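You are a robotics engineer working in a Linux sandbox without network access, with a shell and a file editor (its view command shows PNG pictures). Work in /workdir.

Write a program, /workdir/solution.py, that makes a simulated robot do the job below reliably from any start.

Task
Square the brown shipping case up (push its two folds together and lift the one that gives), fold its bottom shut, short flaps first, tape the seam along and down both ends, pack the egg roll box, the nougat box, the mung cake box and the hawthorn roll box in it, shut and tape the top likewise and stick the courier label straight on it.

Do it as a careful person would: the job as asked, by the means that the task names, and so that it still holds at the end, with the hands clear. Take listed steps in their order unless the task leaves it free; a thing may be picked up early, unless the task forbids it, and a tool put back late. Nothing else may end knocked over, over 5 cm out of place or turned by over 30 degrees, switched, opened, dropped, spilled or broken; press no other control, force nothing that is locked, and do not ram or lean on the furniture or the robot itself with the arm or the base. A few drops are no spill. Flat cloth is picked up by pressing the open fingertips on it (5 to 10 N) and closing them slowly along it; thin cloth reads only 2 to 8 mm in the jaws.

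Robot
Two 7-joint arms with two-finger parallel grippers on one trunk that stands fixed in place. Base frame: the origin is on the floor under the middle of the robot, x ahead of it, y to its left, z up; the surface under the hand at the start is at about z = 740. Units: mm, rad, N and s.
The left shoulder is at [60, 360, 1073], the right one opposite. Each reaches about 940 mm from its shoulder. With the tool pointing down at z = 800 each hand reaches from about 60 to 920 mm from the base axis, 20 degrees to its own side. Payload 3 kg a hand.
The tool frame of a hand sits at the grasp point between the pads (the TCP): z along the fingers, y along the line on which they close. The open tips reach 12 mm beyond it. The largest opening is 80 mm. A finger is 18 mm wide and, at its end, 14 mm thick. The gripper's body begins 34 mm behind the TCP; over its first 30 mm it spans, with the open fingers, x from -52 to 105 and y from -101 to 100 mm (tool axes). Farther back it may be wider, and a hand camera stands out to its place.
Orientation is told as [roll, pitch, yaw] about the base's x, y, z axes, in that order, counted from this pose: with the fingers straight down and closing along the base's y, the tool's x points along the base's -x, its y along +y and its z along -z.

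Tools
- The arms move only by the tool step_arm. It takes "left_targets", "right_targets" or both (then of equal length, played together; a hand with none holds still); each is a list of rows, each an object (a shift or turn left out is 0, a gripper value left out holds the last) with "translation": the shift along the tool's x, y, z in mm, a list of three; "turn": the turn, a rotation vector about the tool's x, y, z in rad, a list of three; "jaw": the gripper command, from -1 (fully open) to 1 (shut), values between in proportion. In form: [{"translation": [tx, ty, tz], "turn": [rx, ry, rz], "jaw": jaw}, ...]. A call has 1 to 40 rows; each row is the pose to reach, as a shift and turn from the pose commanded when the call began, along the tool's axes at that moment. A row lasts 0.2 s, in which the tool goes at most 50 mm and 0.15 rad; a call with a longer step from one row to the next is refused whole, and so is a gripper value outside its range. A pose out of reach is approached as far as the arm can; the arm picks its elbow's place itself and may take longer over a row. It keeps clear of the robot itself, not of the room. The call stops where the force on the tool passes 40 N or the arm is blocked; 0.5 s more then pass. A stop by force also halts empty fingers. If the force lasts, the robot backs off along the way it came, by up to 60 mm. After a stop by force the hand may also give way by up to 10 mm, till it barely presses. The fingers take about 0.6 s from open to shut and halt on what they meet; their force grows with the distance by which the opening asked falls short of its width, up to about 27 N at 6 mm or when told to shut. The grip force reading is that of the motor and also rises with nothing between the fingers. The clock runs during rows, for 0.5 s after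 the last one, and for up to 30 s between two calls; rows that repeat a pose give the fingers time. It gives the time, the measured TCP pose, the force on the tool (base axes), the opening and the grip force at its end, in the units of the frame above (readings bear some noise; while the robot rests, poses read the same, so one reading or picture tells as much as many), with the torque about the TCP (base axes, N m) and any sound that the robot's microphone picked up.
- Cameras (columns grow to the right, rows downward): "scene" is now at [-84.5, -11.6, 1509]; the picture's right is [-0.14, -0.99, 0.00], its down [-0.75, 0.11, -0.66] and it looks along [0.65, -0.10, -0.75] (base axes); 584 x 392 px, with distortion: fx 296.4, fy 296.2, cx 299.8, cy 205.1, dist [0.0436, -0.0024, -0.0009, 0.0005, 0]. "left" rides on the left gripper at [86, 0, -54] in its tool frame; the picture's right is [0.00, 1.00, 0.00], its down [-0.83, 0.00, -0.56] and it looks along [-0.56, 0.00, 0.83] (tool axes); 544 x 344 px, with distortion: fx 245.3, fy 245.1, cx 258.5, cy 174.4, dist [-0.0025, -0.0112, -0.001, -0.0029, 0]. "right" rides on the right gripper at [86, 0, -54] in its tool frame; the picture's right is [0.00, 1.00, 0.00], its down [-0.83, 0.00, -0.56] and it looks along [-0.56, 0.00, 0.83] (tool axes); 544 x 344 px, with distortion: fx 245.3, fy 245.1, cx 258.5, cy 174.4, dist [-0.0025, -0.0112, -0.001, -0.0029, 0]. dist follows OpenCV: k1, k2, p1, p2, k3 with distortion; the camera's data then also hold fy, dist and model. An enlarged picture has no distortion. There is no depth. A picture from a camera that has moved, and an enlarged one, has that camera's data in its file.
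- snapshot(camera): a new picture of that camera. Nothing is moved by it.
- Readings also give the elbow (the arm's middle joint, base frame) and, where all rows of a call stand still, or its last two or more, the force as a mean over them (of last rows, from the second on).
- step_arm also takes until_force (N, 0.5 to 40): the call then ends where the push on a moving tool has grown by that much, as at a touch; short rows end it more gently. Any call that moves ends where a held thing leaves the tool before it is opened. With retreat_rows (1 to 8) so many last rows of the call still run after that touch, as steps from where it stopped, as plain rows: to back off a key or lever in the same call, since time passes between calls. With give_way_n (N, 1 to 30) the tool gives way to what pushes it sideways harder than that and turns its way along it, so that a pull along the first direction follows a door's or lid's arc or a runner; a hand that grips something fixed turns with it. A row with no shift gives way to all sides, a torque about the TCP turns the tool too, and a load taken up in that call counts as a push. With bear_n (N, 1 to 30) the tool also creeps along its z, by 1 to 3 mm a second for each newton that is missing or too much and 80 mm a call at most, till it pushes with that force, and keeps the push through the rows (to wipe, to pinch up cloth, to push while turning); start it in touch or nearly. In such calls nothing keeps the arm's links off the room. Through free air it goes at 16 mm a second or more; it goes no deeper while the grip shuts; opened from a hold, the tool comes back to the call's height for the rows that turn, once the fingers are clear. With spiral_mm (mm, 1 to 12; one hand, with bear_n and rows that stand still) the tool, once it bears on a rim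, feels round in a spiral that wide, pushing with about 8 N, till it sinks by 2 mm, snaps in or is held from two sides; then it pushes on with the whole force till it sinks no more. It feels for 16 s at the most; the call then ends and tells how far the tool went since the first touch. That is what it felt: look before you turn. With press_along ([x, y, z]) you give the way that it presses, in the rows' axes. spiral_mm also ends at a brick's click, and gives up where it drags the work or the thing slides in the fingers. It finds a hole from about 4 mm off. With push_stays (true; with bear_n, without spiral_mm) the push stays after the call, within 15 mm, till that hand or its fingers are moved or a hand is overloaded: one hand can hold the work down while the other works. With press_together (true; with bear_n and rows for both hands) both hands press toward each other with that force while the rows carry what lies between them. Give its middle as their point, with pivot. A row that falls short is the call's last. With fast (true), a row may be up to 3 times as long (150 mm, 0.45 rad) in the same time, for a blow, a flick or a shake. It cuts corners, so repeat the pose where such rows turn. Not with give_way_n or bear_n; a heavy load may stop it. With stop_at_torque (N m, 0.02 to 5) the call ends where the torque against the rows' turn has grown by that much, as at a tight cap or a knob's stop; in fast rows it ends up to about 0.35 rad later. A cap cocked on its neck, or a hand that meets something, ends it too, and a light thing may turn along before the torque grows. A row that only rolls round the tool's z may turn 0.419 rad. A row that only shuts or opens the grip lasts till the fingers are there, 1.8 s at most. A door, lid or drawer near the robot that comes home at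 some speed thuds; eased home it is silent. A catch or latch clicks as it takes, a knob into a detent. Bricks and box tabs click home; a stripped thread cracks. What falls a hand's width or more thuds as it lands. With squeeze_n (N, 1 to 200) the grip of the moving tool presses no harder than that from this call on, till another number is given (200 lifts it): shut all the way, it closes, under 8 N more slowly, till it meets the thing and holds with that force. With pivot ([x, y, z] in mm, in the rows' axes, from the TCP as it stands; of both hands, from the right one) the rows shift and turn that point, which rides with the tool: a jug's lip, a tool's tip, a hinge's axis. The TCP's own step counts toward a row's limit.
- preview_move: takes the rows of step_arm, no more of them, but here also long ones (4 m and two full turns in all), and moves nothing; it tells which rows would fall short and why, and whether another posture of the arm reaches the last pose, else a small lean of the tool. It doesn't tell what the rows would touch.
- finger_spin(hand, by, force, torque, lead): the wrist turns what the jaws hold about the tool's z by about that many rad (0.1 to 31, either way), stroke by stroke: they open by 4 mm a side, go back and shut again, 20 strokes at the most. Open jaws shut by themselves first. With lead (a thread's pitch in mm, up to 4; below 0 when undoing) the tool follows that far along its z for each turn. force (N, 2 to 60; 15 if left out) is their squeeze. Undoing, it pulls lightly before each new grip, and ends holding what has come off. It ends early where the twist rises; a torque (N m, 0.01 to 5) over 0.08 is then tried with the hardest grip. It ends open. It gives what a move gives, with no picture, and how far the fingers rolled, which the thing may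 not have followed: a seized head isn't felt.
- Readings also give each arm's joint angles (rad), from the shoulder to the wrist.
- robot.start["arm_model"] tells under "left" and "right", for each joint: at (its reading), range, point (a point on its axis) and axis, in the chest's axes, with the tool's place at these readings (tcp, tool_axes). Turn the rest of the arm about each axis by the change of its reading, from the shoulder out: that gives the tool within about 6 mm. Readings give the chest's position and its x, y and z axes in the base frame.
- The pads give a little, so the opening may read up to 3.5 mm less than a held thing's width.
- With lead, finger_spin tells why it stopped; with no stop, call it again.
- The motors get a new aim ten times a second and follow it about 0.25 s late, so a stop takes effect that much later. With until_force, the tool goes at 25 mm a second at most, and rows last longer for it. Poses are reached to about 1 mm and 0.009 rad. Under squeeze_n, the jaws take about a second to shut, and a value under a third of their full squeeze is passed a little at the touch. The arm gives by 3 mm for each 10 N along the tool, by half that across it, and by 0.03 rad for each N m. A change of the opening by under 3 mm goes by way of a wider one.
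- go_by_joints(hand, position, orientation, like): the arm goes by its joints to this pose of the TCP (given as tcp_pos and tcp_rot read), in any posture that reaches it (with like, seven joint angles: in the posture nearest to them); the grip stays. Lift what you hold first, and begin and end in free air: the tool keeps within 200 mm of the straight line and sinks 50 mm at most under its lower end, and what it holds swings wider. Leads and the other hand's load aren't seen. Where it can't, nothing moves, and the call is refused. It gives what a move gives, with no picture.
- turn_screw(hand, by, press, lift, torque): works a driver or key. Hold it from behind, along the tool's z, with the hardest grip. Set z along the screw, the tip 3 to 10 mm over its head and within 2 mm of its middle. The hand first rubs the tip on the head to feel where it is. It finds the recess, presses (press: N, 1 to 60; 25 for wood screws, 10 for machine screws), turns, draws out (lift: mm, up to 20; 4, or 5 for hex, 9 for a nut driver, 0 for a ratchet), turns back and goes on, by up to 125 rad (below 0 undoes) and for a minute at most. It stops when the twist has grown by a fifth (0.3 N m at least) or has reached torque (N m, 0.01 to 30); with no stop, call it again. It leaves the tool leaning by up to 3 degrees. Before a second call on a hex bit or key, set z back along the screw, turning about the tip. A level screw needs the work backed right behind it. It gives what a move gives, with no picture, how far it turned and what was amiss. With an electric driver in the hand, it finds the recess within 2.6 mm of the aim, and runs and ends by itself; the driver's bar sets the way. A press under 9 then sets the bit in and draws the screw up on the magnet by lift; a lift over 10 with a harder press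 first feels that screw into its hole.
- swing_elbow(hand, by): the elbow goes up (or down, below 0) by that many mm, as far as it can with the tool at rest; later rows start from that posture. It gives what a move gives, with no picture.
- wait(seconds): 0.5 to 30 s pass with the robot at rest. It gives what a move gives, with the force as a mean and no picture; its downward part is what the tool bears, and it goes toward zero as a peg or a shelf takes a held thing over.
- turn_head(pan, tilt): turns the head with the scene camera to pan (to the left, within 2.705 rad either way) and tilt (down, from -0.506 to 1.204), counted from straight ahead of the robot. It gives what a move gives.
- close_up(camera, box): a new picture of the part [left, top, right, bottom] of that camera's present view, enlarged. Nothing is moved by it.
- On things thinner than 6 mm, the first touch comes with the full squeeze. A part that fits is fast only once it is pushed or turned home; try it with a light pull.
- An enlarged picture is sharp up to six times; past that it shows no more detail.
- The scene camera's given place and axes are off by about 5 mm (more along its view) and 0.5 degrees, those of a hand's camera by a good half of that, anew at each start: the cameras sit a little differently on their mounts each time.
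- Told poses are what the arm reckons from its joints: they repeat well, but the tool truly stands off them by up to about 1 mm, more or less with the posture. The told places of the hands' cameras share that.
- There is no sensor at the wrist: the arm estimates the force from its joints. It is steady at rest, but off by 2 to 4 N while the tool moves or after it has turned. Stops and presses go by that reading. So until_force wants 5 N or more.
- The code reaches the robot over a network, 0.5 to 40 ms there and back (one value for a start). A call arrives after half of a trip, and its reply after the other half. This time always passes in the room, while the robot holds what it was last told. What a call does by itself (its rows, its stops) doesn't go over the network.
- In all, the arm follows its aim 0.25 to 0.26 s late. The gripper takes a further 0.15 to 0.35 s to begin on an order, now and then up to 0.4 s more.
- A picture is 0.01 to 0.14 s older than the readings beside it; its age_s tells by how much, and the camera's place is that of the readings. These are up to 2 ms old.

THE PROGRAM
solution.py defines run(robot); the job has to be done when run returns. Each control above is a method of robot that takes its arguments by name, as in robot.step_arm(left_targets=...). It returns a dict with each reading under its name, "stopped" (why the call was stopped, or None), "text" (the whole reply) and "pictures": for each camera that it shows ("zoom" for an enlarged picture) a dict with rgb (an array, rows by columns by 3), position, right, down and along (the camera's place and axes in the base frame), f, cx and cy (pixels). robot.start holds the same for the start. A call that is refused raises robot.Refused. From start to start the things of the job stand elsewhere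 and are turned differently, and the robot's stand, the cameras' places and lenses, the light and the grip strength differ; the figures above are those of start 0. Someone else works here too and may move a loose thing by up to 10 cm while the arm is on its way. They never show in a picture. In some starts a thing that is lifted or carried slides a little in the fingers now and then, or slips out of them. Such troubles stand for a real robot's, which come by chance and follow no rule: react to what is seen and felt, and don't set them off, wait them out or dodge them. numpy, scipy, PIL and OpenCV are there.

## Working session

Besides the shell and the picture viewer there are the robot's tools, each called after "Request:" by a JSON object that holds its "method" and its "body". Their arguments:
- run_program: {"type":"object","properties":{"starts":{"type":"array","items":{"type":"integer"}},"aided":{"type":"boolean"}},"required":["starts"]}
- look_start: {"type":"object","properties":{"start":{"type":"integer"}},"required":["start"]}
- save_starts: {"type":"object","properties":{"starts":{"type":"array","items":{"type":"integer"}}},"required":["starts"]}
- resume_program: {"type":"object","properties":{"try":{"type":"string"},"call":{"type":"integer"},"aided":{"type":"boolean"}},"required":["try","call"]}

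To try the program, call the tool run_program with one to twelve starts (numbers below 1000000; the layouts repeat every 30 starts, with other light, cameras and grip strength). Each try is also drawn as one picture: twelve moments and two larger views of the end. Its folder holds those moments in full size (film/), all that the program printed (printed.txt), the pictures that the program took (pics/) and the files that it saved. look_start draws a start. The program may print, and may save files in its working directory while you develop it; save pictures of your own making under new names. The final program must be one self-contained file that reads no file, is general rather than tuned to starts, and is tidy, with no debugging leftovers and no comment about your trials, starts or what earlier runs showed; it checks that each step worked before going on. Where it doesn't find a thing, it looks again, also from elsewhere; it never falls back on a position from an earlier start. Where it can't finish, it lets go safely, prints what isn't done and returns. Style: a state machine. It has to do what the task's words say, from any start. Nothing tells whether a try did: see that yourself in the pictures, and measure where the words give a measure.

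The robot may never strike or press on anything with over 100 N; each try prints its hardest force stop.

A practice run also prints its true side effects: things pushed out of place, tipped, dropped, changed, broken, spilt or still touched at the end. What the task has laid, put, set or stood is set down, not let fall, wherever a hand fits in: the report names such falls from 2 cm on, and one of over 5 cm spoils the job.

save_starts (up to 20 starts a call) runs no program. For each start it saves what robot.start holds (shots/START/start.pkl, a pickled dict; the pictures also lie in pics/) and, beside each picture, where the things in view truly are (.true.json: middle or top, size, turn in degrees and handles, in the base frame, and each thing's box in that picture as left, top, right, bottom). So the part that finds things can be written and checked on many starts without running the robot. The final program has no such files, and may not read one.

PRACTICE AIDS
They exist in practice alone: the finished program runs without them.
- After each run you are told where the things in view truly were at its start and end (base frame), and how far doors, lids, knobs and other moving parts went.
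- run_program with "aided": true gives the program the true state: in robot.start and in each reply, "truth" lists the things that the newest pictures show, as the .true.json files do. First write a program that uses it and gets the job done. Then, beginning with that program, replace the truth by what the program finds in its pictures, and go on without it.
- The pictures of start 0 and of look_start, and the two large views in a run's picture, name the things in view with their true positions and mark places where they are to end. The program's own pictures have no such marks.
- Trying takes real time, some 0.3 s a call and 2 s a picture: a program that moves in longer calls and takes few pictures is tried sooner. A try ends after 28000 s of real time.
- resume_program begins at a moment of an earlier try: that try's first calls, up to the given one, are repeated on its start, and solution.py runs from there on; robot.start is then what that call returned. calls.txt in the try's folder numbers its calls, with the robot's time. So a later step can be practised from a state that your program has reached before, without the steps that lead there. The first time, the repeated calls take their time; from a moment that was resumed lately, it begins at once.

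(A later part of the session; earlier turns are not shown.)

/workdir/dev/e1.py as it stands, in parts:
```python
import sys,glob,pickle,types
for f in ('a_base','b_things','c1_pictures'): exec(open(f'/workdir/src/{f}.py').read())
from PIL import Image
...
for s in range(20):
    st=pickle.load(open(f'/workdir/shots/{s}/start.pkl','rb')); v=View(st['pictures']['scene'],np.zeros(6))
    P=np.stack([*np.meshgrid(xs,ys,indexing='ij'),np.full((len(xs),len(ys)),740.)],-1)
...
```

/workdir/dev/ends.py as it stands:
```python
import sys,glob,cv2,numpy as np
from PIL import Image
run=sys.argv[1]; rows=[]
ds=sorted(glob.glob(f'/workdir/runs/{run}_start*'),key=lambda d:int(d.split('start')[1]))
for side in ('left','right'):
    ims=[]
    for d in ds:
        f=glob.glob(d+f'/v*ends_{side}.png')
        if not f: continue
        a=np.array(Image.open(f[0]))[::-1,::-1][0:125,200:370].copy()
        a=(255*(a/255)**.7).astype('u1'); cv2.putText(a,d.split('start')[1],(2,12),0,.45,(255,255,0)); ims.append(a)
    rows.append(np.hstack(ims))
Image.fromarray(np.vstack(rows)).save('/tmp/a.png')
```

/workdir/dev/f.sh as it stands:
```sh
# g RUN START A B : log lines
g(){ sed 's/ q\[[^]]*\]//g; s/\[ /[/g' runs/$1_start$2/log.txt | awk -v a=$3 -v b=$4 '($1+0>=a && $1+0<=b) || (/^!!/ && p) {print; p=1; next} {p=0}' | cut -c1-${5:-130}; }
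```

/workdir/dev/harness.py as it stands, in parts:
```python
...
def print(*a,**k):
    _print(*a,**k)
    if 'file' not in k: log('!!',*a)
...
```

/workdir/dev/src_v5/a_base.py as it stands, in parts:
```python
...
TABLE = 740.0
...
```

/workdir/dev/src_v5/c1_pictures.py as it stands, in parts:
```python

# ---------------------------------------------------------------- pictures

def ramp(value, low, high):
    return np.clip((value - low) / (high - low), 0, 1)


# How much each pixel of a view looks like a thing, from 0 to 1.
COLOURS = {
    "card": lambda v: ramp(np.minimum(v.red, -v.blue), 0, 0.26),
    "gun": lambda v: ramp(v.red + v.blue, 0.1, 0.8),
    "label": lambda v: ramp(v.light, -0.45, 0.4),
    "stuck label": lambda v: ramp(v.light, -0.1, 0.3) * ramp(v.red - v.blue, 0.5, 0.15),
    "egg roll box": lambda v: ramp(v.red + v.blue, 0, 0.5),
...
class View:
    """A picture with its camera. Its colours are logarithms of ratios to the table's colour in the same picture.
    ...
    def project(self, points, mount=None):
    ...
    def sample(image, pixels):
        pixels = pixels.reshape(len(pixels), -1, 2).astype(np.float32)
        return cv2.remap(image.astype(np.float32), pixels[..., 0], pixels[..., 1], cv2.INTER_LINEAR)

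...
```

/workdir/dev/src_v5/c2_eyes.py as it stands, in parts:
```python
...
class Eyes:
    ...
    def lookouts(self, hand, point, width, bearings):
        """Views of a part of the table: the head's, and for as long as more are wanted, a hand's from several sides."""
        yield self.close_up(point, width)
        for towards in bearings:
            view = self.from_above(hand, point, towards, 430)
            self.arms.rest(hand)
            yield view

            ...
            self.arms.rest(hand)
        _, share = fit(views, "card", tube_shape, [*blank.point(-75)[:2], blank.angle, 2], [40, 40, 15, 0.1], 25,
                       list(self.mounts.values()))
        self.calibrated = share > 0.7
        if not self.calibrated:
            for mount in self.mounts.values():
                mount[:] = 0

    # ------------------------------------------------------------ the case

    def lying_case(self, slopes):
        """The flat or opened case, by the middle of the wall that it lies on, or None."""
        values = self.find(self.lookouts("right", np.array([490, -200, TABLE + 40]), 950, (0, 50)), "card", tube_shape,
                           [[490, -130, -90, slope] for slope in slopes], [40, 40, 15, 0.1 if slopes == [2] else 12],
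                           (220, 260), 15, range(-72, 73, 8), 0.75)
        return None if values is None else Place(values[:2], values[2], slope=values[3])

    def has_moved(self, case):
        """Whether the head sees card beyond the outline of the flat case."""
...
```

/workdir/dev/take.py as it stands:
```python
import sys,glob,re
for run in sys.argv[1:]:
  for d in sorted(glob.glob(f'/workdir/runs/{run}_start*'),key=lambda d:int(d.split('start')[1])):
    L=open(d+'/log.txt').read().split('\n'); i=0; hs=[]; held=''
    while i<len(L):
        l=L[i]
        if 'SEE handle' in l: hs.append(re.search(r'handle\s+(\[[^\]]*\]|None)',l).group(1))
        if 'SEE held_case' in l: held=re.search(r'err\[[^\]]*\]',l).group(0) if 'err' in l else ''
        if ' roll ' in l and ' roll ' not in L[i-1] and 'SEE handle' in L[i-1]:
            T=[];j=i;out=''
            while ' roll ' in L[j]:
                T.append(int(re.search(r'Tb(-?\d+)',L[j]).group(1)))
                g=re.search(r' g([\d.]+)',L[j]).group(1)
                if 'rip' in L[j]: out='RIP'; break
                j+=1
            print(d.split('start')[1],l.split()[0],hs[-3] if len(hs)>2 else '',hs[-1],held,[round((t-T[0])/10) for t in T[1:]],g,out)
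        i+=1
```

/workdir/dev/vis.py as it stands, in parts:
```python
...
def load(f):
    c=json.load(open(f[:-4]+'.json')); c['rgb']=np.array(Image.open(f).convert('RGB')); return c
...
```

View /tmp/a.png

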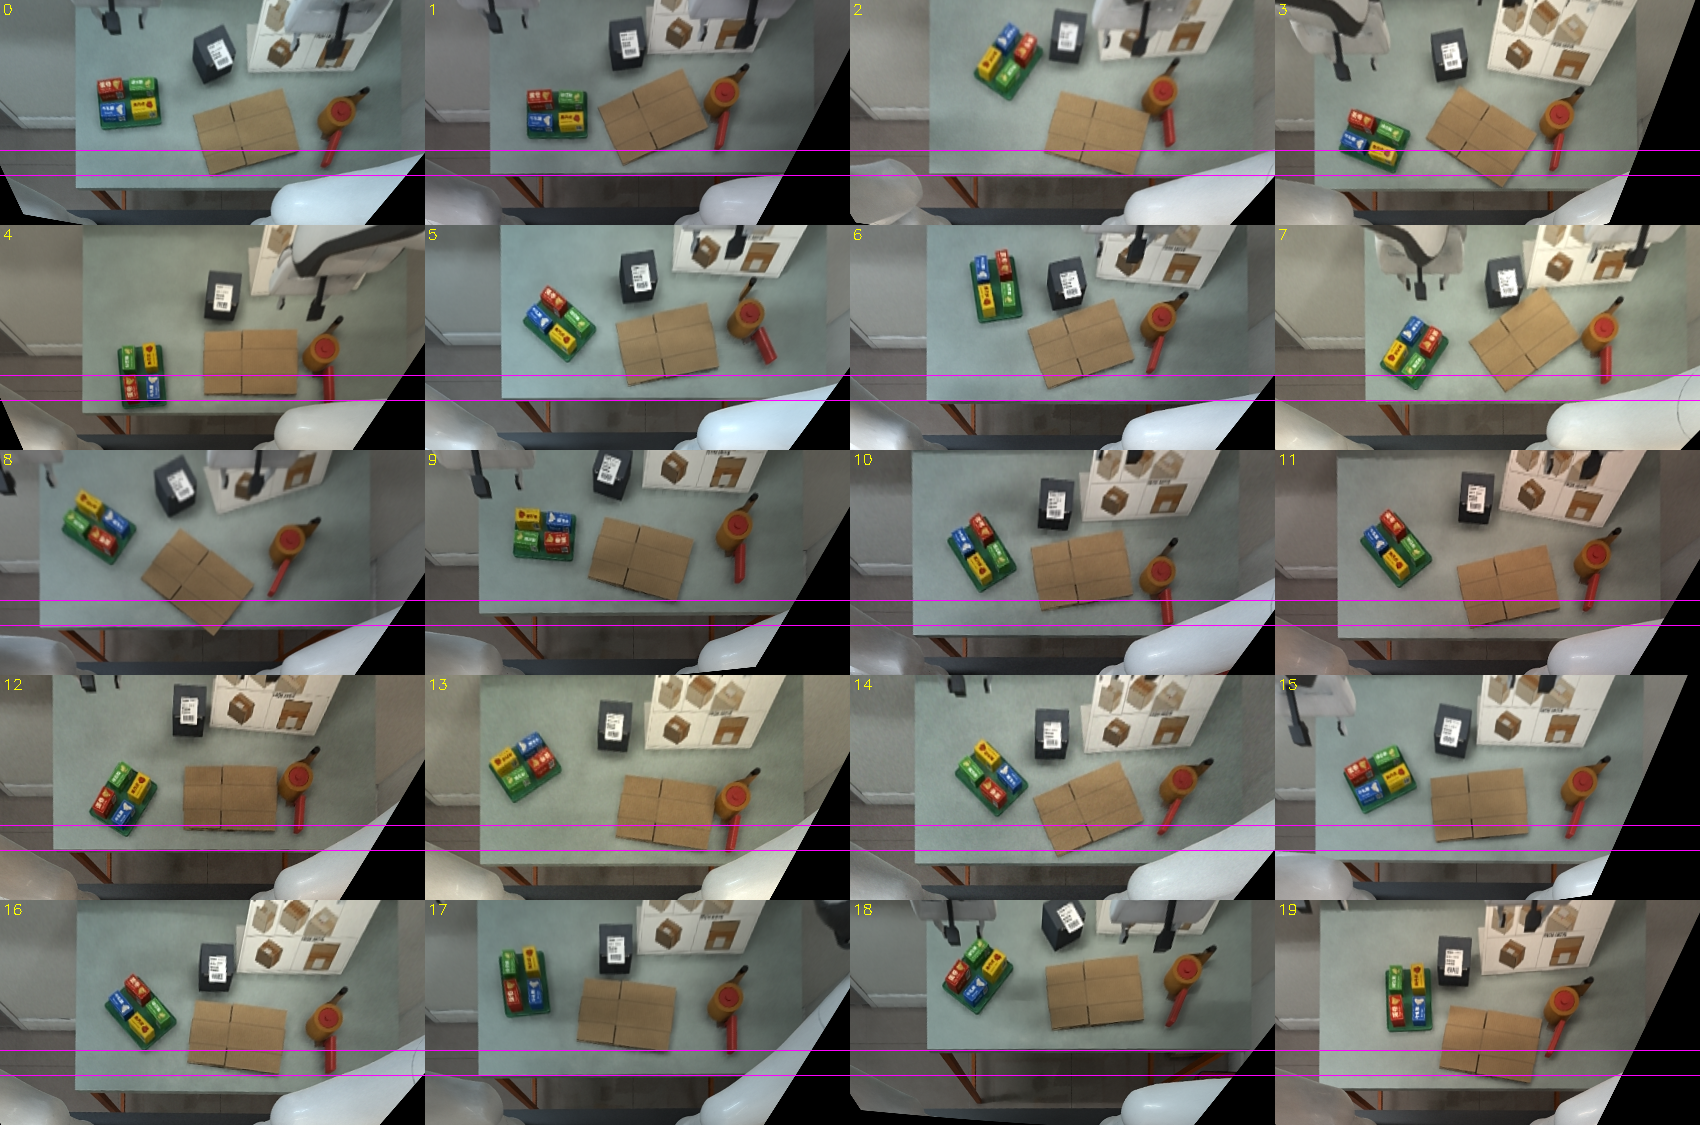

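```bash
cd /workdir; python3 - <<'E'
def sub(f,a,b):
    s=open('src/'+f).read(); assert s.count(a)==1,(f,a,s.count(a)); open('src/'+f,'w').write(s.replace(a,b))
sub('c1_pictures.py','''COLOURS = {
''','''COLOURS = {
    "table": lambda v: ramp(np.hypot(v.red, v.blue), 0.16, 0.06) * ramp(v.light, -0.6, -0.2),
''')
sub('c2_eyes.py','''    # ------------------------------------------------------------ the case

''','''    def table_edge(self):
        """How far ahead the table begins, or None."""
        x = np.arange(180, 520, 3)
        grid = np.array([[[ahead, aside, TABLE] for aside in range(-300, 251, 10)] for ahead in x], float)
        for view in self.lookouts("right", np.array([350, -25, TABLE]), 900, (180,)):
            table = view.sample(COLOURS["table"](view), view.project(grid)).mean(axis=1)
            steps = np.convolve(table, np.repeat([1, -1], 6) / 6, "valid")
            if steps.max() > 0.25:
                return x[steps.argmax() + 6]
        return None

    # ------------------------------------------------------------ the case

''')
E
cat > dev/e2.py <<'E'
import sys,glob,pickle,types
for f in ('a_base','b_things','c1_pictures','c2_eyes'): exec(open(f'/workdir/src/{f}.py').read())
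def edge(view):
    x = np.arange(180, 520, 3)
    grid = np.array([[[ahead, aside, TABLE] for aside in range(-300, 251, 10)] for ahead in x], float)
    table = view.sample(COLOURS["table"](view), view.project(grid)).mean(axis=1)
    steps = np.convolve(table, np.repeat([1, -1], 6) / 6, "valid")
    k=steps.argmax(); other=np.r_[steps[:max(k-10,0)],steps[k+10:]].max()
    return f"{x[k+6]} {steps.max():.2f}/{other:.2f}"
for s in range(20):
    st=pickle.load(open(f'/workdir/shots/{s}/start.pkl','rb')); o=[edge(View(st['pictures']['scene'],np.zeros(6)))]
    for d in glob.glob(f'/workdir/runs/07[1356]_start{s}')+glob.glob(f'/workdir/runs/07[56]_start{s+30}'):
        f=sorted(glob.glob(d+'/d*_scene.pkl'))
        if f: o.append(edge(View(pickle.load(open(f[0],'rb'))['pic'],np.zeros(6))))
    print(s,o)
E
python3 dev/e2.py
```

```text
0 ['249 0.76/0.01', '249 0.75/0.00']
1 ['306 0.72/0.01', '306 0.72/0.01', '297 0.75/0.01']
2 ['300 0.75/0.01', '300 0.73/0.01', '300 0.73/0.01', '300 0.72/0.01']
3 ['240 0.73/0.13', '243 0.76/0.13', '243 0.76/0.13']
4 ['249 0.72/0.05', '249 0.77/0.05', '243 0.73/0.03']
5 ['309 0.67/0.01', '309 0.67/0.01']
6 ['297 0.81/0.01', '297 0.79/0.01', '297 0.78/0.01', '300 0.70/0.01']
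7 ['294 0.73/0.01', '291 0.74/0.01', '291 0.73/0.01']
8 ['294 0.59/0.06', '294 0.60/0.06', '291 0.59/0.07']
9 ['345 0.67/0.02', '348 0.68/0.02']
10 ['261 0.85/0.01', '264 0.89/0.00', '264 0.89/0.00']
11 ['249 0.85/0.00', '252 0.87/0.00']
12 ['303 0.71/0.01', '303 0.73/0.01', '303 0.73/0.01', '306 0.79/0.01']
13 ['240 0.82/0.01', '237 0.81/0.01']
14 ['249 0.83/0.00', '246 0.82/0.00', '252 0.81/0.00']
15 ['252 0.76/-0.00', '252 0.78/-0.00', '252 0.78/0.00', '252 0.81/-0.00']
16 ['231 0.74/0.01', '234 0.74/0.00', '249 0.86/0.01']
17 ['303 0.80/0.01', '303 0.81/0.01']
18 ['405 0.86/0.02', '405 0.88/0.02', '405 0.88/0.02']
19 ['249 0.86/0.01', '246 0.87/0.02', '246 0.87/0.02']
```

```bash
cd /workdir; . dev/f.sh; g 076 18 284 296 250; g 076 32 244 252 250;  g 076 32 266 274 100; g 076 32 290 297 100; g 076 32 353 361 100; grep -h "left the tool" runs/07[135]*/log.txt | grep -v '^!!' | sed 's/ q\[[^]]*\]//g' | cut -c1-110
```

```text
284 SEE standing_case  [468.5 -160.5] -123.0 flaps=[-48.8 -43.4 -27.9 -30.7] err[-0.4 0.4 0. ] [0.98] z792.0 btf=-44 bw=92 fBf=90 ftf=-44 rBf=90 rtf=-29 rw=88
285 SEE box mung cake box [754.7 180.4] 139.0 foot=5.5 err[2.7 0.4 -0. ] [1.0, 0.75] tilt0 z[748.0, 782.0]
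286 pick_box L[754.4 180.6 977.3] F[-1. -1. 2.] g61.6 
287 close_in L[754.7 180.9 887.8] F[-0. 0. 2.] g61.6 
288 SEE box mung cake box [750.4 179.9] 138.8 foot=7.1 err[-1.6 -0.1 -0.2] [0.95, 0.61] tilt0 z[748.0, 782.0]
289 close_in L[750.5 180.3 829.7] F[0. 0. 2.] g61.6 
290 SEE box mung cake box [750.9 179.3] 139.0 foot=7.2 err[-1.1 -0.7 0. ] [0.95, 0.51] tilt0 z[748.0, 782.0]
291 pick_box L[750.8 179. 804.8] F[0. -0. 2.] g61.6 
292 pick_box L[750.9 179.1 779.6] F[-0. 0. 1.] g61.6 
293 pick_box L[751.1 179.5 779.7] F[-0. 1. 1.] g47.9 
294 pick_box L[751.4 180.4 896.8] F[-0. 0. -0.] g0.0  STOP stopped in row 7 (left hand): the held thing left the tool; the commanded pose is now the measured one
!! Setback while packing the boxes: a move was cut short (stopped in row 7 (left hand): the held thing left the tool; the commanded pose is now the measured one).
295 put L[751.1 179.3 896.2] F[-1. -1. -0.] g62.3 
296 put L[750.5 179.6 976.7] F[0. -1. -1.] g62.3 
244 close_in L[377.1 227.8 891.4] F[1. 0. 1.] g62.0 
245 SEE box egg roll box [378.5 230. ] 149.0 foot=3.6 err[-0.5 -0. -0. ] [1.0, 0.49] tilt0 z[740.0, 778.0]
246 close_in L[378.2 229.1 830.3] F[-0. 2. 1.] g62.0 
247 SEE box egg roll box [379.3 229.9] 148.8 foot=1.5 err[0.3 -0.1 -0.2] [1.0, 0.71] tilt0 z[740.0, 778.0]
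248 pick_box L[380.1 229. 802.4] F[1. 1. 0.] g62.0 
249 pick_box L[379. 229.1 777.9] F[0. -1. 1.] g62.0 
250 pick_box L[379.1 228.9 778. ] F[-0. -1. 3.] g46.2 
251 pick_box L[379. 229.6 918.1] F[-0. -0. 0.] g0.0  STOP stopped in row 8 (left hand): the held thing left the tool; the commanded pose is now the measured one
!! Setback while packing the boxes: a move was cut short (stopped in row 8 (left hand): the held thing left the tool; the commanded pose is now the measured one).
252 put L[379.9 229.4 917.1] F[-1. -1. 0.] g62.0 
266 close_in L[383.9 233.4 891.3] F[-0. -2. -1.] g62.0 
267 SEE box egg roll box [385.9 233.8] 157.1 foot=4.5 err[-1.1 -0.2 0.1] [0.93, 0.49] tilt0 z[740.0,
268 close_in L[385.7 234.1 830.6] F[-0. -1. 1.] g62.0 
269 SEE box egg roll box [386.4 233.9] 157.2 foot=1.0 err[-0.6 -0.1 0.2] [1.0, 0.71] tilt0 z[740.0, 
270 pick_box L[386.3 234.7 802.2] F[-1. -2. 0.] g62.0 
271 pick_box L[386.2 234.5 776.6] F[0. 1. 0.] g62.0 
272 pick_box L[386.2 234.5 776.7] F[1. 1. -0.] g46.2 
273 pick_box L[385.2 234.3 923.1] F[1. 1. -1.] g0.0  STOP stopped in row 8 (left hand): the held thi
!! Setback while packing the boxes: a move was cut short (stopped in row 8 (left hand): the held thi
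274 put L[385.6 234.5 921.6] F[1. 1. -2.] g62.0 
290 close_in L[392.2 242.7 830.6] F[1. 1. 0.] g62.0 
291 SEE box egg roll box [392.1 242.5] 167.6 foot=1.4 err[-0.9 -0.5 -0.4] [1.0, 0.73] tilt0 z[740.0,
292 pick_box L[392.5 242.3 802.2] F[-0. 1. 0.] g62.0 
293 pick_box L[392.9 242.2 777.2] F[1. 0. -1.] g62.0 
294 pick_box L[392.9 242.2 777.3] F[1. -0. -1.] g46.2 
295 pick_box L[392.3 242.4 977.5] F[1. -0. -3.] g46.2 
296 MOVED egg roll box [393.0, 243.0, 759.0] 168.0 -> [392.0, 243.0, 959.0] 168.0 tilt 0
296 SEE standing_case  [473. -155.9] -122.7 flaps=[-47.9 -43.7 -30.1 -29.7] err[0.2 0. 0.3] [0.99] z
297 pack L[495.2 -121.8 989.5] F[1. 2. -2.] g46.2 
353 close_in L[377.2 228.9 882.9] F[-0. 0. -1.] g62.0 
354 SEE box nougat box [379.9 230.3] 143.7 foot=4.0 err[0.9 -0.7 -0.3] [0.77, 0.55] tilt0 z[740.0, 7
355 close_in L[380.6 229.8 821.9] F[-1. 1. -1.] g62.0 
356 SEE box nougat box [379.2 230.7] 143.7 foot=1.2 err[0.2 -0.3 -0.3] [0.93, 0.44] tilt0 z[740.0, 7
357 pick_box L[379.1 229.9 794.1] F[0. 1. -0.] g62.0 
358 pick_box L[379.6 230.5 769.3] F[-0. 0. 0.] g62.0 
359 pick_box L[379.5 230.5 769.2] F[-0. 0. 1.] g47.5 
360 pick_box L[379.1 230.6 892.3] F[-1. -0. -1.] g0.0  STOP stopped in row 7 (left hand): the held t
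!! Setback while packing the boxes: a move was cut short (stopped in row 7 (left hand): the held thi
361 put L[379.1 230.9 891.7] F[0. -0. -1.] g61.8 
126 tape R[ 611.6 -315.3 1077. ] F[ 3. -1. -2.] g0.0 thud STOP stopped in row 9 (right hand): the held thing l
132 tape R[ 458.8 -635.1 911.4] F[-0. 2. -1.] g0.0  STOP stopped in row 8 (right hand): the held thing left th
597 put_gun R[ 449. -526.8 799.5] F[-0. -0. 3.] g0.0  STOP stopped in row 8 (right hand): the held thing left 
138 tape R[ 531.4 -501. 1044.1] F[ 1. -1. -2.] g0.0 thud STOP stopped in row 8 (right hand): the held thing le
419 tape R[ 464.5 -634. 943.8] F[ 1. -1. 1.] g0.0  STOP stopped in row 10 (right hand): the held thing left th
```

```bash
cd /workdir; for d in runs/07[1356]_start*; do awk -v d=$(basename $d) '/^== /{s=$2} /MOVED/{ if ((s=="begin"||s=="clear_gun") && $0!~/gun/ || s=="lay_out"&&$0!~/MOVED case/ || s!="pack"&&s!="label"&&s!="shut_top"&&s!="tape_top"&&$0~/box/ || s!="label"&&$0~/label|feeder|tray|leaflet/) print d,s,$0}' $d/log.txt; done | cut -c1-140 | head -20; echo; for d in runs/07[1356]_start*; do awk -v d=$(basename $d) '/^== /{s=$2} s=="clear_gun"&&/MOVED red/&&!n{n=1; print d,$0}' $d/log.txt; done | sed 's/MOVED red tape gun//' | cut -c1-100 | awk '{a=$3+0; gsub(/[\[\],]/,""); if ((($3-$8)^2+($4-$9)^2)>16) print}'; python3 dev/ends.py 076; python3 dev/take.py 076 | cut -c1-130
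```

```text
071_start1 lay_out 23 MOVED red tape gun [534.0, -469.0, 769.0] -11.0 -> [501.0, -626.0, 769.0] -12.0 tilt 0
071_start10 lay_out 23 MOVED red tape gun [428.0, -522.0, 769.0] 6.0 -> [496.0, -625.0, 769.0] -12.0 tilt 0
071_start11 lay_out 23 MOVED red tape gun [503.0, -557.0, 769.0] -13.0 -> [501.0, -626.0, 769.0] -12.0 tilt 0
071_start12 lay_out 23 MOVED red tape gun [509.0, -470.0, 769.0] -4.0 -> [494.0, -625.0, 769.0] -12.0 tilt 0
071_start2 lay_out 23 MOVED red tape gun [550.0, -521.0, 769.0] 6.0 -> [503.0, -627.0, 769.0] -12.0 tilt 0
071_start3 lay_out 23 MOVED red tape gun [465.0, -416.0, 769.0] -12.0 -> [501.0, -626.0, 769.0] -12.0 tilt 0
071_start5 lay_out 23 MOVED red tape gun [555.0, -585.0, 769.0] 25.0 -> [501.0, -627.0, 769.0] -12.0 tilt 0
071_start6 lay_out 23 MOVED red tape gun [553.0, -518.0, 769.0] -17.0 -> [495.0, -625.0, 769.0] -12.0 tilt 0
073_start10 lay_out 28 MOVED red tape gun [496.0, -624.0, 798.0] -12.0 -> [499.0, -625.0, 769.0] -4.0 tilt 0
073_start12 lay_out 28 MOVED red tape gun [493.0, -624.0, 799.0] -12.0 -> [494.0, -624.0, 769.0] -12.0 tilt 0
073_start13 lay_out 28 MOVED red tape gun [499.0, -626.0, 799.0] -12.0 -> [500.0, -627.0, 769.0] -12.0 tilt 0
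073_start13 clear_gun 141 MOVED case [406.0, -117.0, 866.0] -120.0 -> [402.0, -114.0, 866.0] -124.0 tilt 90
073_start14 lay_out 28 MOVED red tape gun [498.0, -626.0, 798.0] -12.0 -> [498.0, -626.0, 769.0] -12.0 tilt 0
073_start15 lay_out 28 MOVED red tape gun [497.0, -625.0, 799.0] -12.0 -> [497.0, -625.0, 769.0] -12.0 tilt 0
073_start16 lay_out 28 MOVED red tape gun [496.0, -624.0, 798.0] -12.0 -> [496.0, -625.0, 769.0] -12.0 tilt 0
073_start17 lay_out 28 MOVED red tape gun [495.0, -624.0, 799.0] -12.0 -> [495.0, -624.0, 769.0] -12.0 tilt 0
073_start17 clear_gun 141 MOVED case [408.0, -120.0, 866.0] -119.0 -> [402.0, -117.0, 866.0] -123.0 tilt 90
073_start2 lay_out 28 MOVED red tape gun [502.0, -627.0, 799.0] -12.0 -> [502.0, -627.0, 769.0] -12.0 tilt 0
073_start2 clear_gun 141 MOVED case [406.0, -117.0, 866.0] -120.0 -> [400.0, -114.0, 866.0] -124.0 tilt 90
073_start3 lay_out 28 MOVED red tape gun [502.0, -626.0, 798.0] -12.0 -> [502.0, -627.0, 769.0] -12.0 tilt 0

075_start18 16  625.0 -602.0 769.0 -22.0 -> 623.0 -606.0 769.0 -22.0 tilt 0
076_start18 21  625.0 -602.0 769.0 -22.0 -> 623.0 -606.0 769.0 -22.0 tilt 0
7 143 [ -0.5 -16.9] [ -0.3 -16.6] err[ 0.5 -0.8 0.7] [11, 12, 8, 32, 55, 67] 21.8 RIP
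7 386 [ -0.4 -17.2] [ -0.2 -16.5] err[-1.2 -0.3 0.5] [-8, -18, -19, 8, 34, 52, 62] 21.8 RIP
18 134 [ -0.4 -12.2] [ -0.1 -12.5] err[1.8 3. 0.5] [-20, -8, -7, 0, 10, 23, 34, 55, 70] 22.0 RIP
18 369 [ -0.1 -12. ] [ -0.1 -12.5] err[ 1.3 2.7 -0.1] [-9, -8, 0, -4, 8, 23, 39, 55] 22.0 RIP
19 143 [-0.4 -8. ] [-1. -8.7] err[ 0.4 0.3 -0.2] [-3, -10, -10, 2, 34, 54, 60, 78] 22.0 RIP
19 351 [-0.9 -8.1] [-1.3 -9. ] err[-0.7 -0.2 0.7] [-7, -15, 1, 20, 32, 46, 61] 22.0 RIP
32 143 [ -0.5 -15.6] [ -0.3 -15.2] err[0.9 0.2 0.1] [-8, -6, -4, 22, 44, 66, 78] 22.0 RIP
32 459 [ -0.3 -15.9] [ -0.2 -15.4] err[ 0.6 1.4 -0.1] [-8, -5, -4, -2, 25, 50, 68] 22.0 RIP
34 125 [-0.3 -9.4] [-0.6 -9.2] err[ 0.6 -1. 0.2] [4, 1, 5, 26, 48, 65] 21.8 RIP
34 347 [-0.5 -9.8] [-0.6 -9.9] err[-0.2 1. 0.3] [2, 0, 2, 5, 34, 49, 66] 21.8 RIP
36 134 [-0.2 -8.2] [-0.9 -7.5] err[0.4 1.2 0.1] [-1, -2, -3, -6, -2, 21, 49, 68] 22.0 RIP
36 365 [-0.3 -8.3] [-0.5 -7.6] err[0.2 0.7 0.2] [4, 7, 8, 13, 30, 57, 68, 84] 22.0 RIP
38 152 [ -0.5 -10.1] [ -1.5 -10.3] err[ 0.8 -0.4 0.1] [1, 4, 3, 14, 41, 62, 68] 22.0 RIP
38 358 [ -0.3 -10.4] [ -0.8 -10.9] err[0.1 0.5 0.2] [1, -1, -3, 26, 48, 68, 76] 22.0 RIP
44 143 [ -0.3 -16.2] [ -0.6 -16. ] err[1.4 2.8 0.6] [17, 31, 20, 16, 20, 48, 61, 81] 21.9 RIP
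44 371 [ -0.4 -16.7] [ -4.6 -16.5] err[-0. 2.1 0.2] [-16, -2, 7, 0, 3, 37, 59] 21.9 RIP
45 143 [-0.1 -7.2] [-0.4 -7. ] err[ 0.8 -0.6 0.1] [-3, 5, -7, 0, 21, 44, 63, 73] 21.9 RIP
45 353 [-0.1 -7.8] [-0.8 -7.1] err[0.4 1.9 0. ] [-1, -7, -3, 1, 9, 37, 63, 71] 21.9 RIP
46 136 [ 0. -16.2] [ 0. -16.1] err[1.5 0.9 0.9] [-12, -6, -11, -1, 18, 47, 49] 21.9 RIP
46 358 [ -0.4 -15.8] [ -0.2 -16.1] err[-0.5 0.7 0.7] [1, 5, 0, 14, 26, 46, 61, 84] 21.9 RIP
```

View /tmp/a.png

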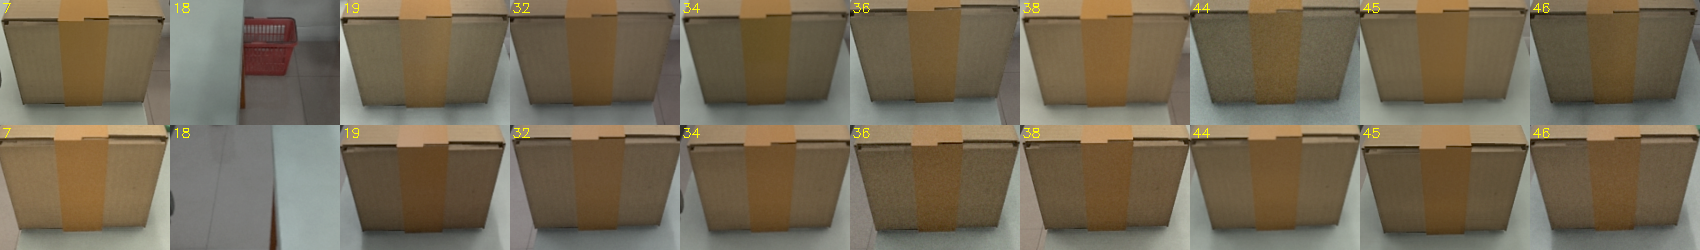

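```bash
cd /workdir; grep -n "_SPOT\|looking(" src/*.py | cut -c1-170; grep -n "== pack\|== shut_top" runs/076_start38/log.txt
```

```text
src/a_base.py:81:def looking(eye, target, top):
src/b_things.py:37:BLANK_SPOT = Place([452, -286], -90)
src/b_things.py:38:CASE_SPOT = Place([468, -160], -120)
src/b_things.py:39:ROOMY_SPOT = Place([435, -228], -120)
src/b_things.py:40:LABEL_SPOT = Place([377, -150], -90)
src/b_things.py:41:GUN_SPOT = Place([535, -625], -12)
src/b_things.py:42:BOX_SPOT = Place([380, 230], 0)
src/c2_eyes.py:103:        views = (self.from_above("right", CASE_SPOT.middle, towards, case.rim + 240, 270) for towards in (85, 100))
src/e_job.py:37:        self.pack_spot = CASE_SPOT
src/e_job.py:85:            if (CASE_SPOT.middle - box.middle) @ CASE_SPOT.along < 255:
src/e_job.py:86:                self.pack_spot = ROOMY_SPOT  # or the hand would meet a spread flap as it takes this box
src/e_job.py:104:        if gun.face < 0 or not gun.is_at(GUN_SPOT, 25, 12):
src/e_job.py:106:            self.put_gun(GUN_SPOT)
src/e_job.py:182:        place = Place([500, -520], 80, face=1) if camera > 0 else Place(GUN_SPOT.middle, GUN_SPOT.angle, face=1)
src/e_job.py:203:            if not blank.is_at(BLANK_SPOT, *((12, 3) if self.eyes.calibrated else (25, 8))):
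src/e_job.py:225:        twist, shift = BLANK_SPOT.angle - blank.angle, BLANK_SPOT.middle - blank.middle
src/e_job.py:230:        arms.move(right=over(BLANK_SPOT, 120), step=20)
src/e_job.py:343:        if self.setbacks["stand"] and self.eyes.standing_case(RIM_BOTTOM_UP, [OPEN], CASE_SPOT):
src/e_job.py:347:        low, high, end = start + 30 * UP, np.array([440, -200, 910.0]), CASE_SPOT.point(height=126)
src/e_job.py:358:                         + [poses(end + 20 * UP, CASE_SPOT.angle, 90)]), step=20, twist=6)
src/e_job.py:359:        arms.move(**poses(end, CASE_SPOT.angle, 90), step=6, hold=2)
src/e_job.py:360:        self.release(CASE_SPOT, *(poses(end, CASE_SPOT.angle, 90, half) for half in (118, 140)))
src/e_job.py:361:        need(self.eyes.standing_case(RIM_BOTTOM_UP, [OPEN], CASE_SPOT), "the case does not stand")
src/e_job.py:367:        if self.setbacks["turn_over"] and self.eyes.upright_case(CASE_SPOT):
src/e_job.py:369:        case = self.case_at(CASE_SPOT, RIM_BOTTOM_UP, [SHUT])
src/e_job.py:370:        start, high, end = case.point(height=91), np.array([480, -160, 920.0]), CASE_SPOT.point(height=84.5)
src/e_job.py:378:                         + [poses(end + 40 * UP, CASE_SPOT.angle, 0), poses(end + 6 * UP, CASE_SPOT.angle, 0)]),
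src/e_job.py:380:        arms.move(**poses(end, CASE_SPOT.angle, 0), step=3, hold=2)
src/e_job.py:381:        self.release(CASE_SPOT, poses(end, CASE_SPOT.angle, 0, 118), poses(end + 10 * UP, CASE_SPOT.angle, 0, 140))
src/e_job.py:382:        need(self.eyes.upright_case(CASE_SPOT), "the case does not stand upright")
src/e_job.py:412:        case = self.case_at(CASE_SPOT, RIM_UPRIGHT, [OPEN, (-44, -44, 0, 0), SPREAD] if self.setbacks["open_top"] else [OPEN])
src/e_job.py:453:        case = self.case_at(CASE_SPOT, rim, [untouched] + (half_done if again else []))
src/e_job.py:541:            arms.travel(right=way + [(None, level), halfway, gun_grip(GUN_SPOT, 250)], pace=0.6)
src/e_job.py:542:            self.put_gun(GUN_SPOT)
src/e_job.py:686:                    put(Place(BOX_SPOT.middle, box.angle, foot=0, height=box.height))
src/e_job.py:695:        case = self.case_at(LABEL_SPOT, RIM_UPRIGHT, [SHUT])
252:== pack from call 234 t 502.1
275:== pack from call 254 t 536.2
298:== pack from call 274 t 571.2
321:== pack from call 294 t 604.9
344:== shut_top from call 314 t 639.4
```

```bash
cd /workdir; wc -l src/*.py; cat src/a_base.py src/b_things.py
```

```text
  241 src/a_base.py
   59 src/b_things.py
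  225 src/c1_pictures.py
  223 src/c2_eyes.py
  146 src/d_moves.py
  748 src/e_job.py
 1642 total
"""Squares a flat shipping case, shuts and tapes its bottom, packs four boxes, shuts and tapes its top and labels it.

Lengths are in mm, angles in degrees, forces in N; places are in the robot's base frame.
A pose is (TCP position, tool axes) or (TCP position, tool axes, jaw opening); None keeps a part as it is.
"""
import warnings
from collections import Counter
from contextlib import suppress

import cv2
import numpy as np
from scipy.optimize import least_squares
from scipy.spatial.transform import Rotation
from scipy.stats import theilslopes

UP = np.array([0.0, 0.0, 1.0])
FINGERS_DOWN = np.diag([-1.0, 1.0, -1.0])
HANDS = ("left", "right")
SIDE = {"left": -1, "right": 1}
TABLE = 740.0
SHOULDER = {hand: np.array([60.0, -360.0 * SIDE[hand], 1073.0]) for hand in HANDS}


class Setback(Exception):
    """A step did not go as it should."""


def need(result, complaint):
    """Passes on what was found or checked, or raises a setback."""
    if not result:
        raise Setback(complaint)
    return result


# ---------------------------------------------------------------- geometry

def cos(angle):
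    return np.cos(np.radians(angle))


def sin(angle):
    return np.sin(np.radians(angle))


def unit(v):
    return np.asarray(v, float) / np.linalg.norm(v)


def heading(angle):
    return np.array([cos(angle), sin(angle), 0.0])


def bearing(v):
    return np.degrees(np.arctan2(v[1], v[0]))


def wrap(angle, period=360.0):
    return (angle + period / 2) % period - period / 2


def turn(axis, angle):
    return Rotation.from_rotvec(unit(axis) * np.radians(angle)).as_matrix()


def at_height(p, z):
    return np.array([p[0], p[1], z], float)


def tool_axes(fingers, camera):
    """Tool axes with the fingers along one direction and the camera on the side of the other."""
    z = unit(fingers)
    x = unit(camera - z * (camera @ z))
    return np.c_[x, np.cross(z, x), z]


def leaning(towards, angle):
    """Direction of fingers that point down while the wrist leans towards a level direction."""
    return -UP * cos(angle) - towards * sin(angle)


def looking(eye, target, top):
    """Pose that puts the hand's camera at eye, looking at target, with top at the picture's top."""
    along = unit(np.asarray(target, float) - eye)
    right = unit(np.cross(along, top))
    mount = np.c_[[0, 1, 0], [-0.827, 0, -0.562], [-0.562, 0, 0.827]]
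    axes = Rotation.from_matrix(np.c_[right, np.cross(along, right), along] @ mount.T).as_matrix()
    return eye - axes @ [86, 0, -54], axes


def lean_and_yaw(axes, lowest_yaw):
    """Splits tool axes into a lean (rotation vector) and a yaw within one turn above lowest_yaw."""
    normal = np.cross(-UP, axes[:, 2])
    size = np.linalg.norm(normal)
    lean = normal / max(size, 1e-9) * np.arctan2(size, -axes[2, 2])
    camera = Rotation.from_rotvec(-lean).apply(axes[:, 0])
    return np.r_[lean, np.radians((bearing(-camera) - lowest_yaw) % 360 + lowest_yaw)]


def from_lean_and_yaw(w):
    return (Rotation.from_rotvec(w[:3]) * Rotation.from_rotvec(UP * w[3])).as_matrix() @ FINGERS_DOWN


# ---------------------------------------------------------------- arms

class Arms:
    """Moves the hands through poses in the base frame and keeps track of what was last commanded."""

    REST = {"left": ([420.0, 340.0, 1040.0], [0.0, -0.5, 0.0, 2.7, 0.0, 1.0, 0.0]),
            "right": ([430.0, -480.0, 1040.0], [-0.3, -0.4, 0.0, 2.6, 0.0, 1.0, -0.3])}
    LOWEST_YAW = {"left": -240, "right": -110}

    def __init__(self, robot):
        self.robot = robot
        self.reading = robot.start
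        self.aim = {hand: self.pose(hand) for hand in HANDS}
        self.sounds = []

    def pose(self, hand):
        axes = Rotation.from_euler("xyz", self.reading[hand + "_tcp_rot"]).as_matrix() @ FINGERS_DOWN
        return np.array(self.reading[hand + "_tcp_pos"], float), axes

    def force(self, hand):
        return np.array(self.reading.get(hand + "_mean force") or self.reading[hand + "_force"], float)

    def gap(self, hand):
        return self.reading[hand + "_finger_gap"]

    def call(self, control, **arguments):
        """Uses a control of the robot; a refusal gives None."""
        try:
            self.reading = getattr(self.robot, control)(**arguments)
        except self.robot.Refused:
            return None
        self.sounds += str(self.reading.get("heard") or "").replace(",", " ").split()
        return self.reading

    def swing(self, hand, pose, posture):
        """Goes to a pose by the joints, ending in the posture nearest to the given one; tells whether there was a way."""
        with warnings.catch_warnings():
            warnings.simplefilter("ignore")
            angles = Rotation.from_matrix(pose[1] @ FINGERS_DOWN).as_euler("xyz")
        reply = self.call("go_by_joints", hand=hand, position=[float(v) for v in pose[0]],
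                          orientation=angles.tolist(), like=list(posture))
        if not reply:
            return False
        if reply["stopped"]:
            self.aim[hand] = self.pose(hand)
            raise Setback(f"the {hand} arm was stopped ({reply['stopped']})")
        self.aim[hand] = np.array(pose[0], float), pose[1]
        return True

    def move(self, step=40.0, twist=7.5, hold=0, feel=None, **paths):
        """Takes the hands together through their poses in straight lines, step mm and twist degrees a row.

        With feel (N), the move ends at a touch; the result tells whether it did."""
        def line(start, end):
            rotation = Rotation.from_matrix(start[1].T @ end[1]).as_rotvec()
            count = max(np.linalg.norm(end[0] - start[0]) / step, np.degrees(np.linalg.norm(rotation)) / twist)
            return count, lambda k: start[1] @ Rotation.from_rotvec(rotation * k).as_matrix()

        rows = self._rows(paths, lambda hand: line)
        return self._play({hand: r + r[-1:] * hold for hand, r in rows.items()}, feel)

    def travel(self, hold=0, pace=1.0, **paths):
        """Like move, at a share of full speed, with each hand turning the way round that its wrist allows."""
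        def way_of(hand):
            offset = self.aim[hand][0] - SHOULDER[hand]
            roll = np.degrees(self.reading[hand + "_joint angles"][6])
            now = [lean_and_yaw(self.aim[hand][1], bearing(offset) - SIDE[hand] * roll - 180)]

            def line(start, end):
                before = now[0]
                after = before if end[1] is start[1] else lean_and_yaw(end[1], self.LOWEST_YAW[hand])
                now[0] = after
                angle = np.linalg.norm(after[:3] - before[:3]) + abs(after[3] - before[3])
                count = max(np.linalg.norm(end[0] - start[0]) / 42, angle / 0.135) / pace
                return count, lambda k: from_lean_and_yaw(before + (after - before) * k)
            return line

        rows = self._rows(paths, way_of)
        self._play({hand: r + r[-1:] * hold for hand, r in rows.items()}, None)

    def _rows(self, paths, way_of):
        paths = {hand: path if isinstance(path, list) else [path] for hand, path in paths.items()}
        lines = {hand: way_of(hand) for hand in paths}
        now = {hand: self.aim[hand] for hand in paths}
        rows = {hand: [] for hand in paths}
        for i in range(max(map(len, paths.values()))):
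            legs = {}
            for hand, path in paths.items():
                p, axes, gap = (*path[i], None)[:3] if i < len(path) else (None, None, None)
                end = now[hand][0] if p is None else np.array(p, float), now[hand][1] if axes is None else axes
                legs[hand] = (now[hand][0], end[0], gap, *lines[hand](now[hand], end))
                now[hand] = end
            count = max(1, *(int(np.ceil(leg[3] - 1e-6)) for leg in legs.values()))
            for hand, (start, end, gap, _, axes_at) in legs.items():
                rows[hand] += [(start + (end - start) * k / count, axes_at(k / count), gap)
                               for k in range(1, count + 1)]
        return rows

    def _play(self, rows, feel):
        while any(rows.values()):
            count = min(40, *map(len, rows.values()))
            for hand in rows:
                for k in range(count):
                    if Rotation.from_matrix(self.aim[hand][1].T @ rows[hand][k][1]).magnitude() > 2.8:
                        count = k
                        break
            arguments = {"until_force": feel} if feel else {}
            for hand in rows:
                origin, own = self.aim[hand]
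                arguments[hand + "_targets"] = [
                    {"translation": (own.T @ (p - origin)).tolist(),
                     "turn": Rotation.from_matrix(own.T @ axes).as_rotvec().tolist(),
                     **({} if gap is None else {"jaw": float(1 - gap / 40)})}
                    for p, axes, gap in rows[hand][:count]]
            reply = need(self.call("step_arm", **arguments), "the robot refused a move")
            short = "out of reach" in reply["text"]
            missed = max(np.linalg.norm(self.pose(hand)[0] - rows[hand][count - 1][0]) for hand in rows)
            for hand in rows:
                self.aim[hand] = self.pose(hand) if reply["stopped"] or short else rows[hand][count - 1][:2]
                rows[hand] = rows[hand][count:]
            if reply["stopped"] and feel:
                return True
            if reply["stopped"] or short and missed > 8:
                raise Setback(f"a move was cut short ({reply['stopped'] or 'out of reach'})")
        return False

    def shifted(self, hand, by, gap=None):
        return self.aim[hand][0] + by, None, gap

    def grip(self, hand, gap):
        self.move(hold=6, **{hand: (None, None, gap)})
        return self.gap(hand)

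    def rest(self, *hands):
        """Takes hands that are in free air up and back to their own sides."""
        self.travel(**{hand: [(at_height(self.aim[hand][0], max(self.aim[hand][0][2], 1000)), None),
                              (self.REST[hand][0], FINGERS_DOWN, 80)] for hand in hands})
        for hand in hands:
            self.swing(hand, (self.REST[hand][0], FINGERS_DOWN), self.REST[hand][1])


# ---------------------------------------------------------------- the things of the job

class Place:
    """Where a thing lies: its middle on the table and the bearing of its long axis."""

    def __init__(self, middle, angle, **more):
        self.middle = at_height(middle, TABLE)
        self.angle = float(angle)
        self.along = heading(angle)
        self.across = np.cross(UP, self.along)
        self.__dict__.update(more)

    def point(self, along=0.0, across=0.0, height=0.0):
        return self.middle + along * self.along + across * self.across + height * UP

    def is_at(self, other, distance, angle):
        return np.linalg.norm(self.middle - other.middle) < distance and abs(wrap(self.angle - other.angle)) < angle


# The case: half lengths to the hinges of its flaps, and the heights of the long flaps' hinges.
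CARD = 3.5
FLAP = 75.0
HALF_LONG, HALF_SHORT = 112.0, 77.0
RIM_BOTTOM_UP, RIM_UPRIGHT = 177.0, 103.7
SHORT_FLAP_DROP = 4.0
LONG_FLAP_HALF, SHORT_FLAP_HALF = 108.0, 71.5

# On the lying case, from the middle of its lower wall: the fold on the left and the hinge on the right.
FOLD, HINGE = 111.5, 108.5

# Angles of the far, near, right and left flaps, inward from upright.
OPEN, SPREAD, SHUT = (0, 0, 0, 0), (-44, -44, -30, -30), (90, 90, 90, 90)

# Where the work is done: both arms reach these places in every posture that the job needs.
BLANK_SPOT = Place([452, -286], -90)
CASE_SPOT = Place([468, -160], -120)
ROOMY_SPOT = Place([435, -228], -120)
LABEL_SPOT = Place([377, -150], -90)
GUN_SPOT = Place([535, -625], -12)
BOX_SPOT = Place([380, 230], 0)

# The tape gun, from the middle of its roll: where it is held, the end of its handle and its nose.
GUN_GRIP = (-71.0, -25.5, 29.0)
GUN_TAIL, GUN_NOSE = -186.0, 116.0

# Its roller, from the place where it is held.
ROLLER_REACH, ROLLER_LEAD = 175.0, 32.5

# How far the tape runs down each end.
TAPE_LEG = 48.0

# The label bends at a third and two thirds of its length; it lies this high on its feeder.
LABEL_LENGTH, LABEL_WIDTH, FEEDER_TOP = 90.0, 60.0, 75.0

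# Boxes in the order of packing: height, place along the case, lean of the hand, height of what lies beneath.
BOXES = {"egg roll box": (38, -47, 22, 0), "hawthorn roll box": (36, 35, -16, 0),
         "nougat box": (30, -50, 18, 38), "mung cake box": (34, 35, -12, 36)}
```

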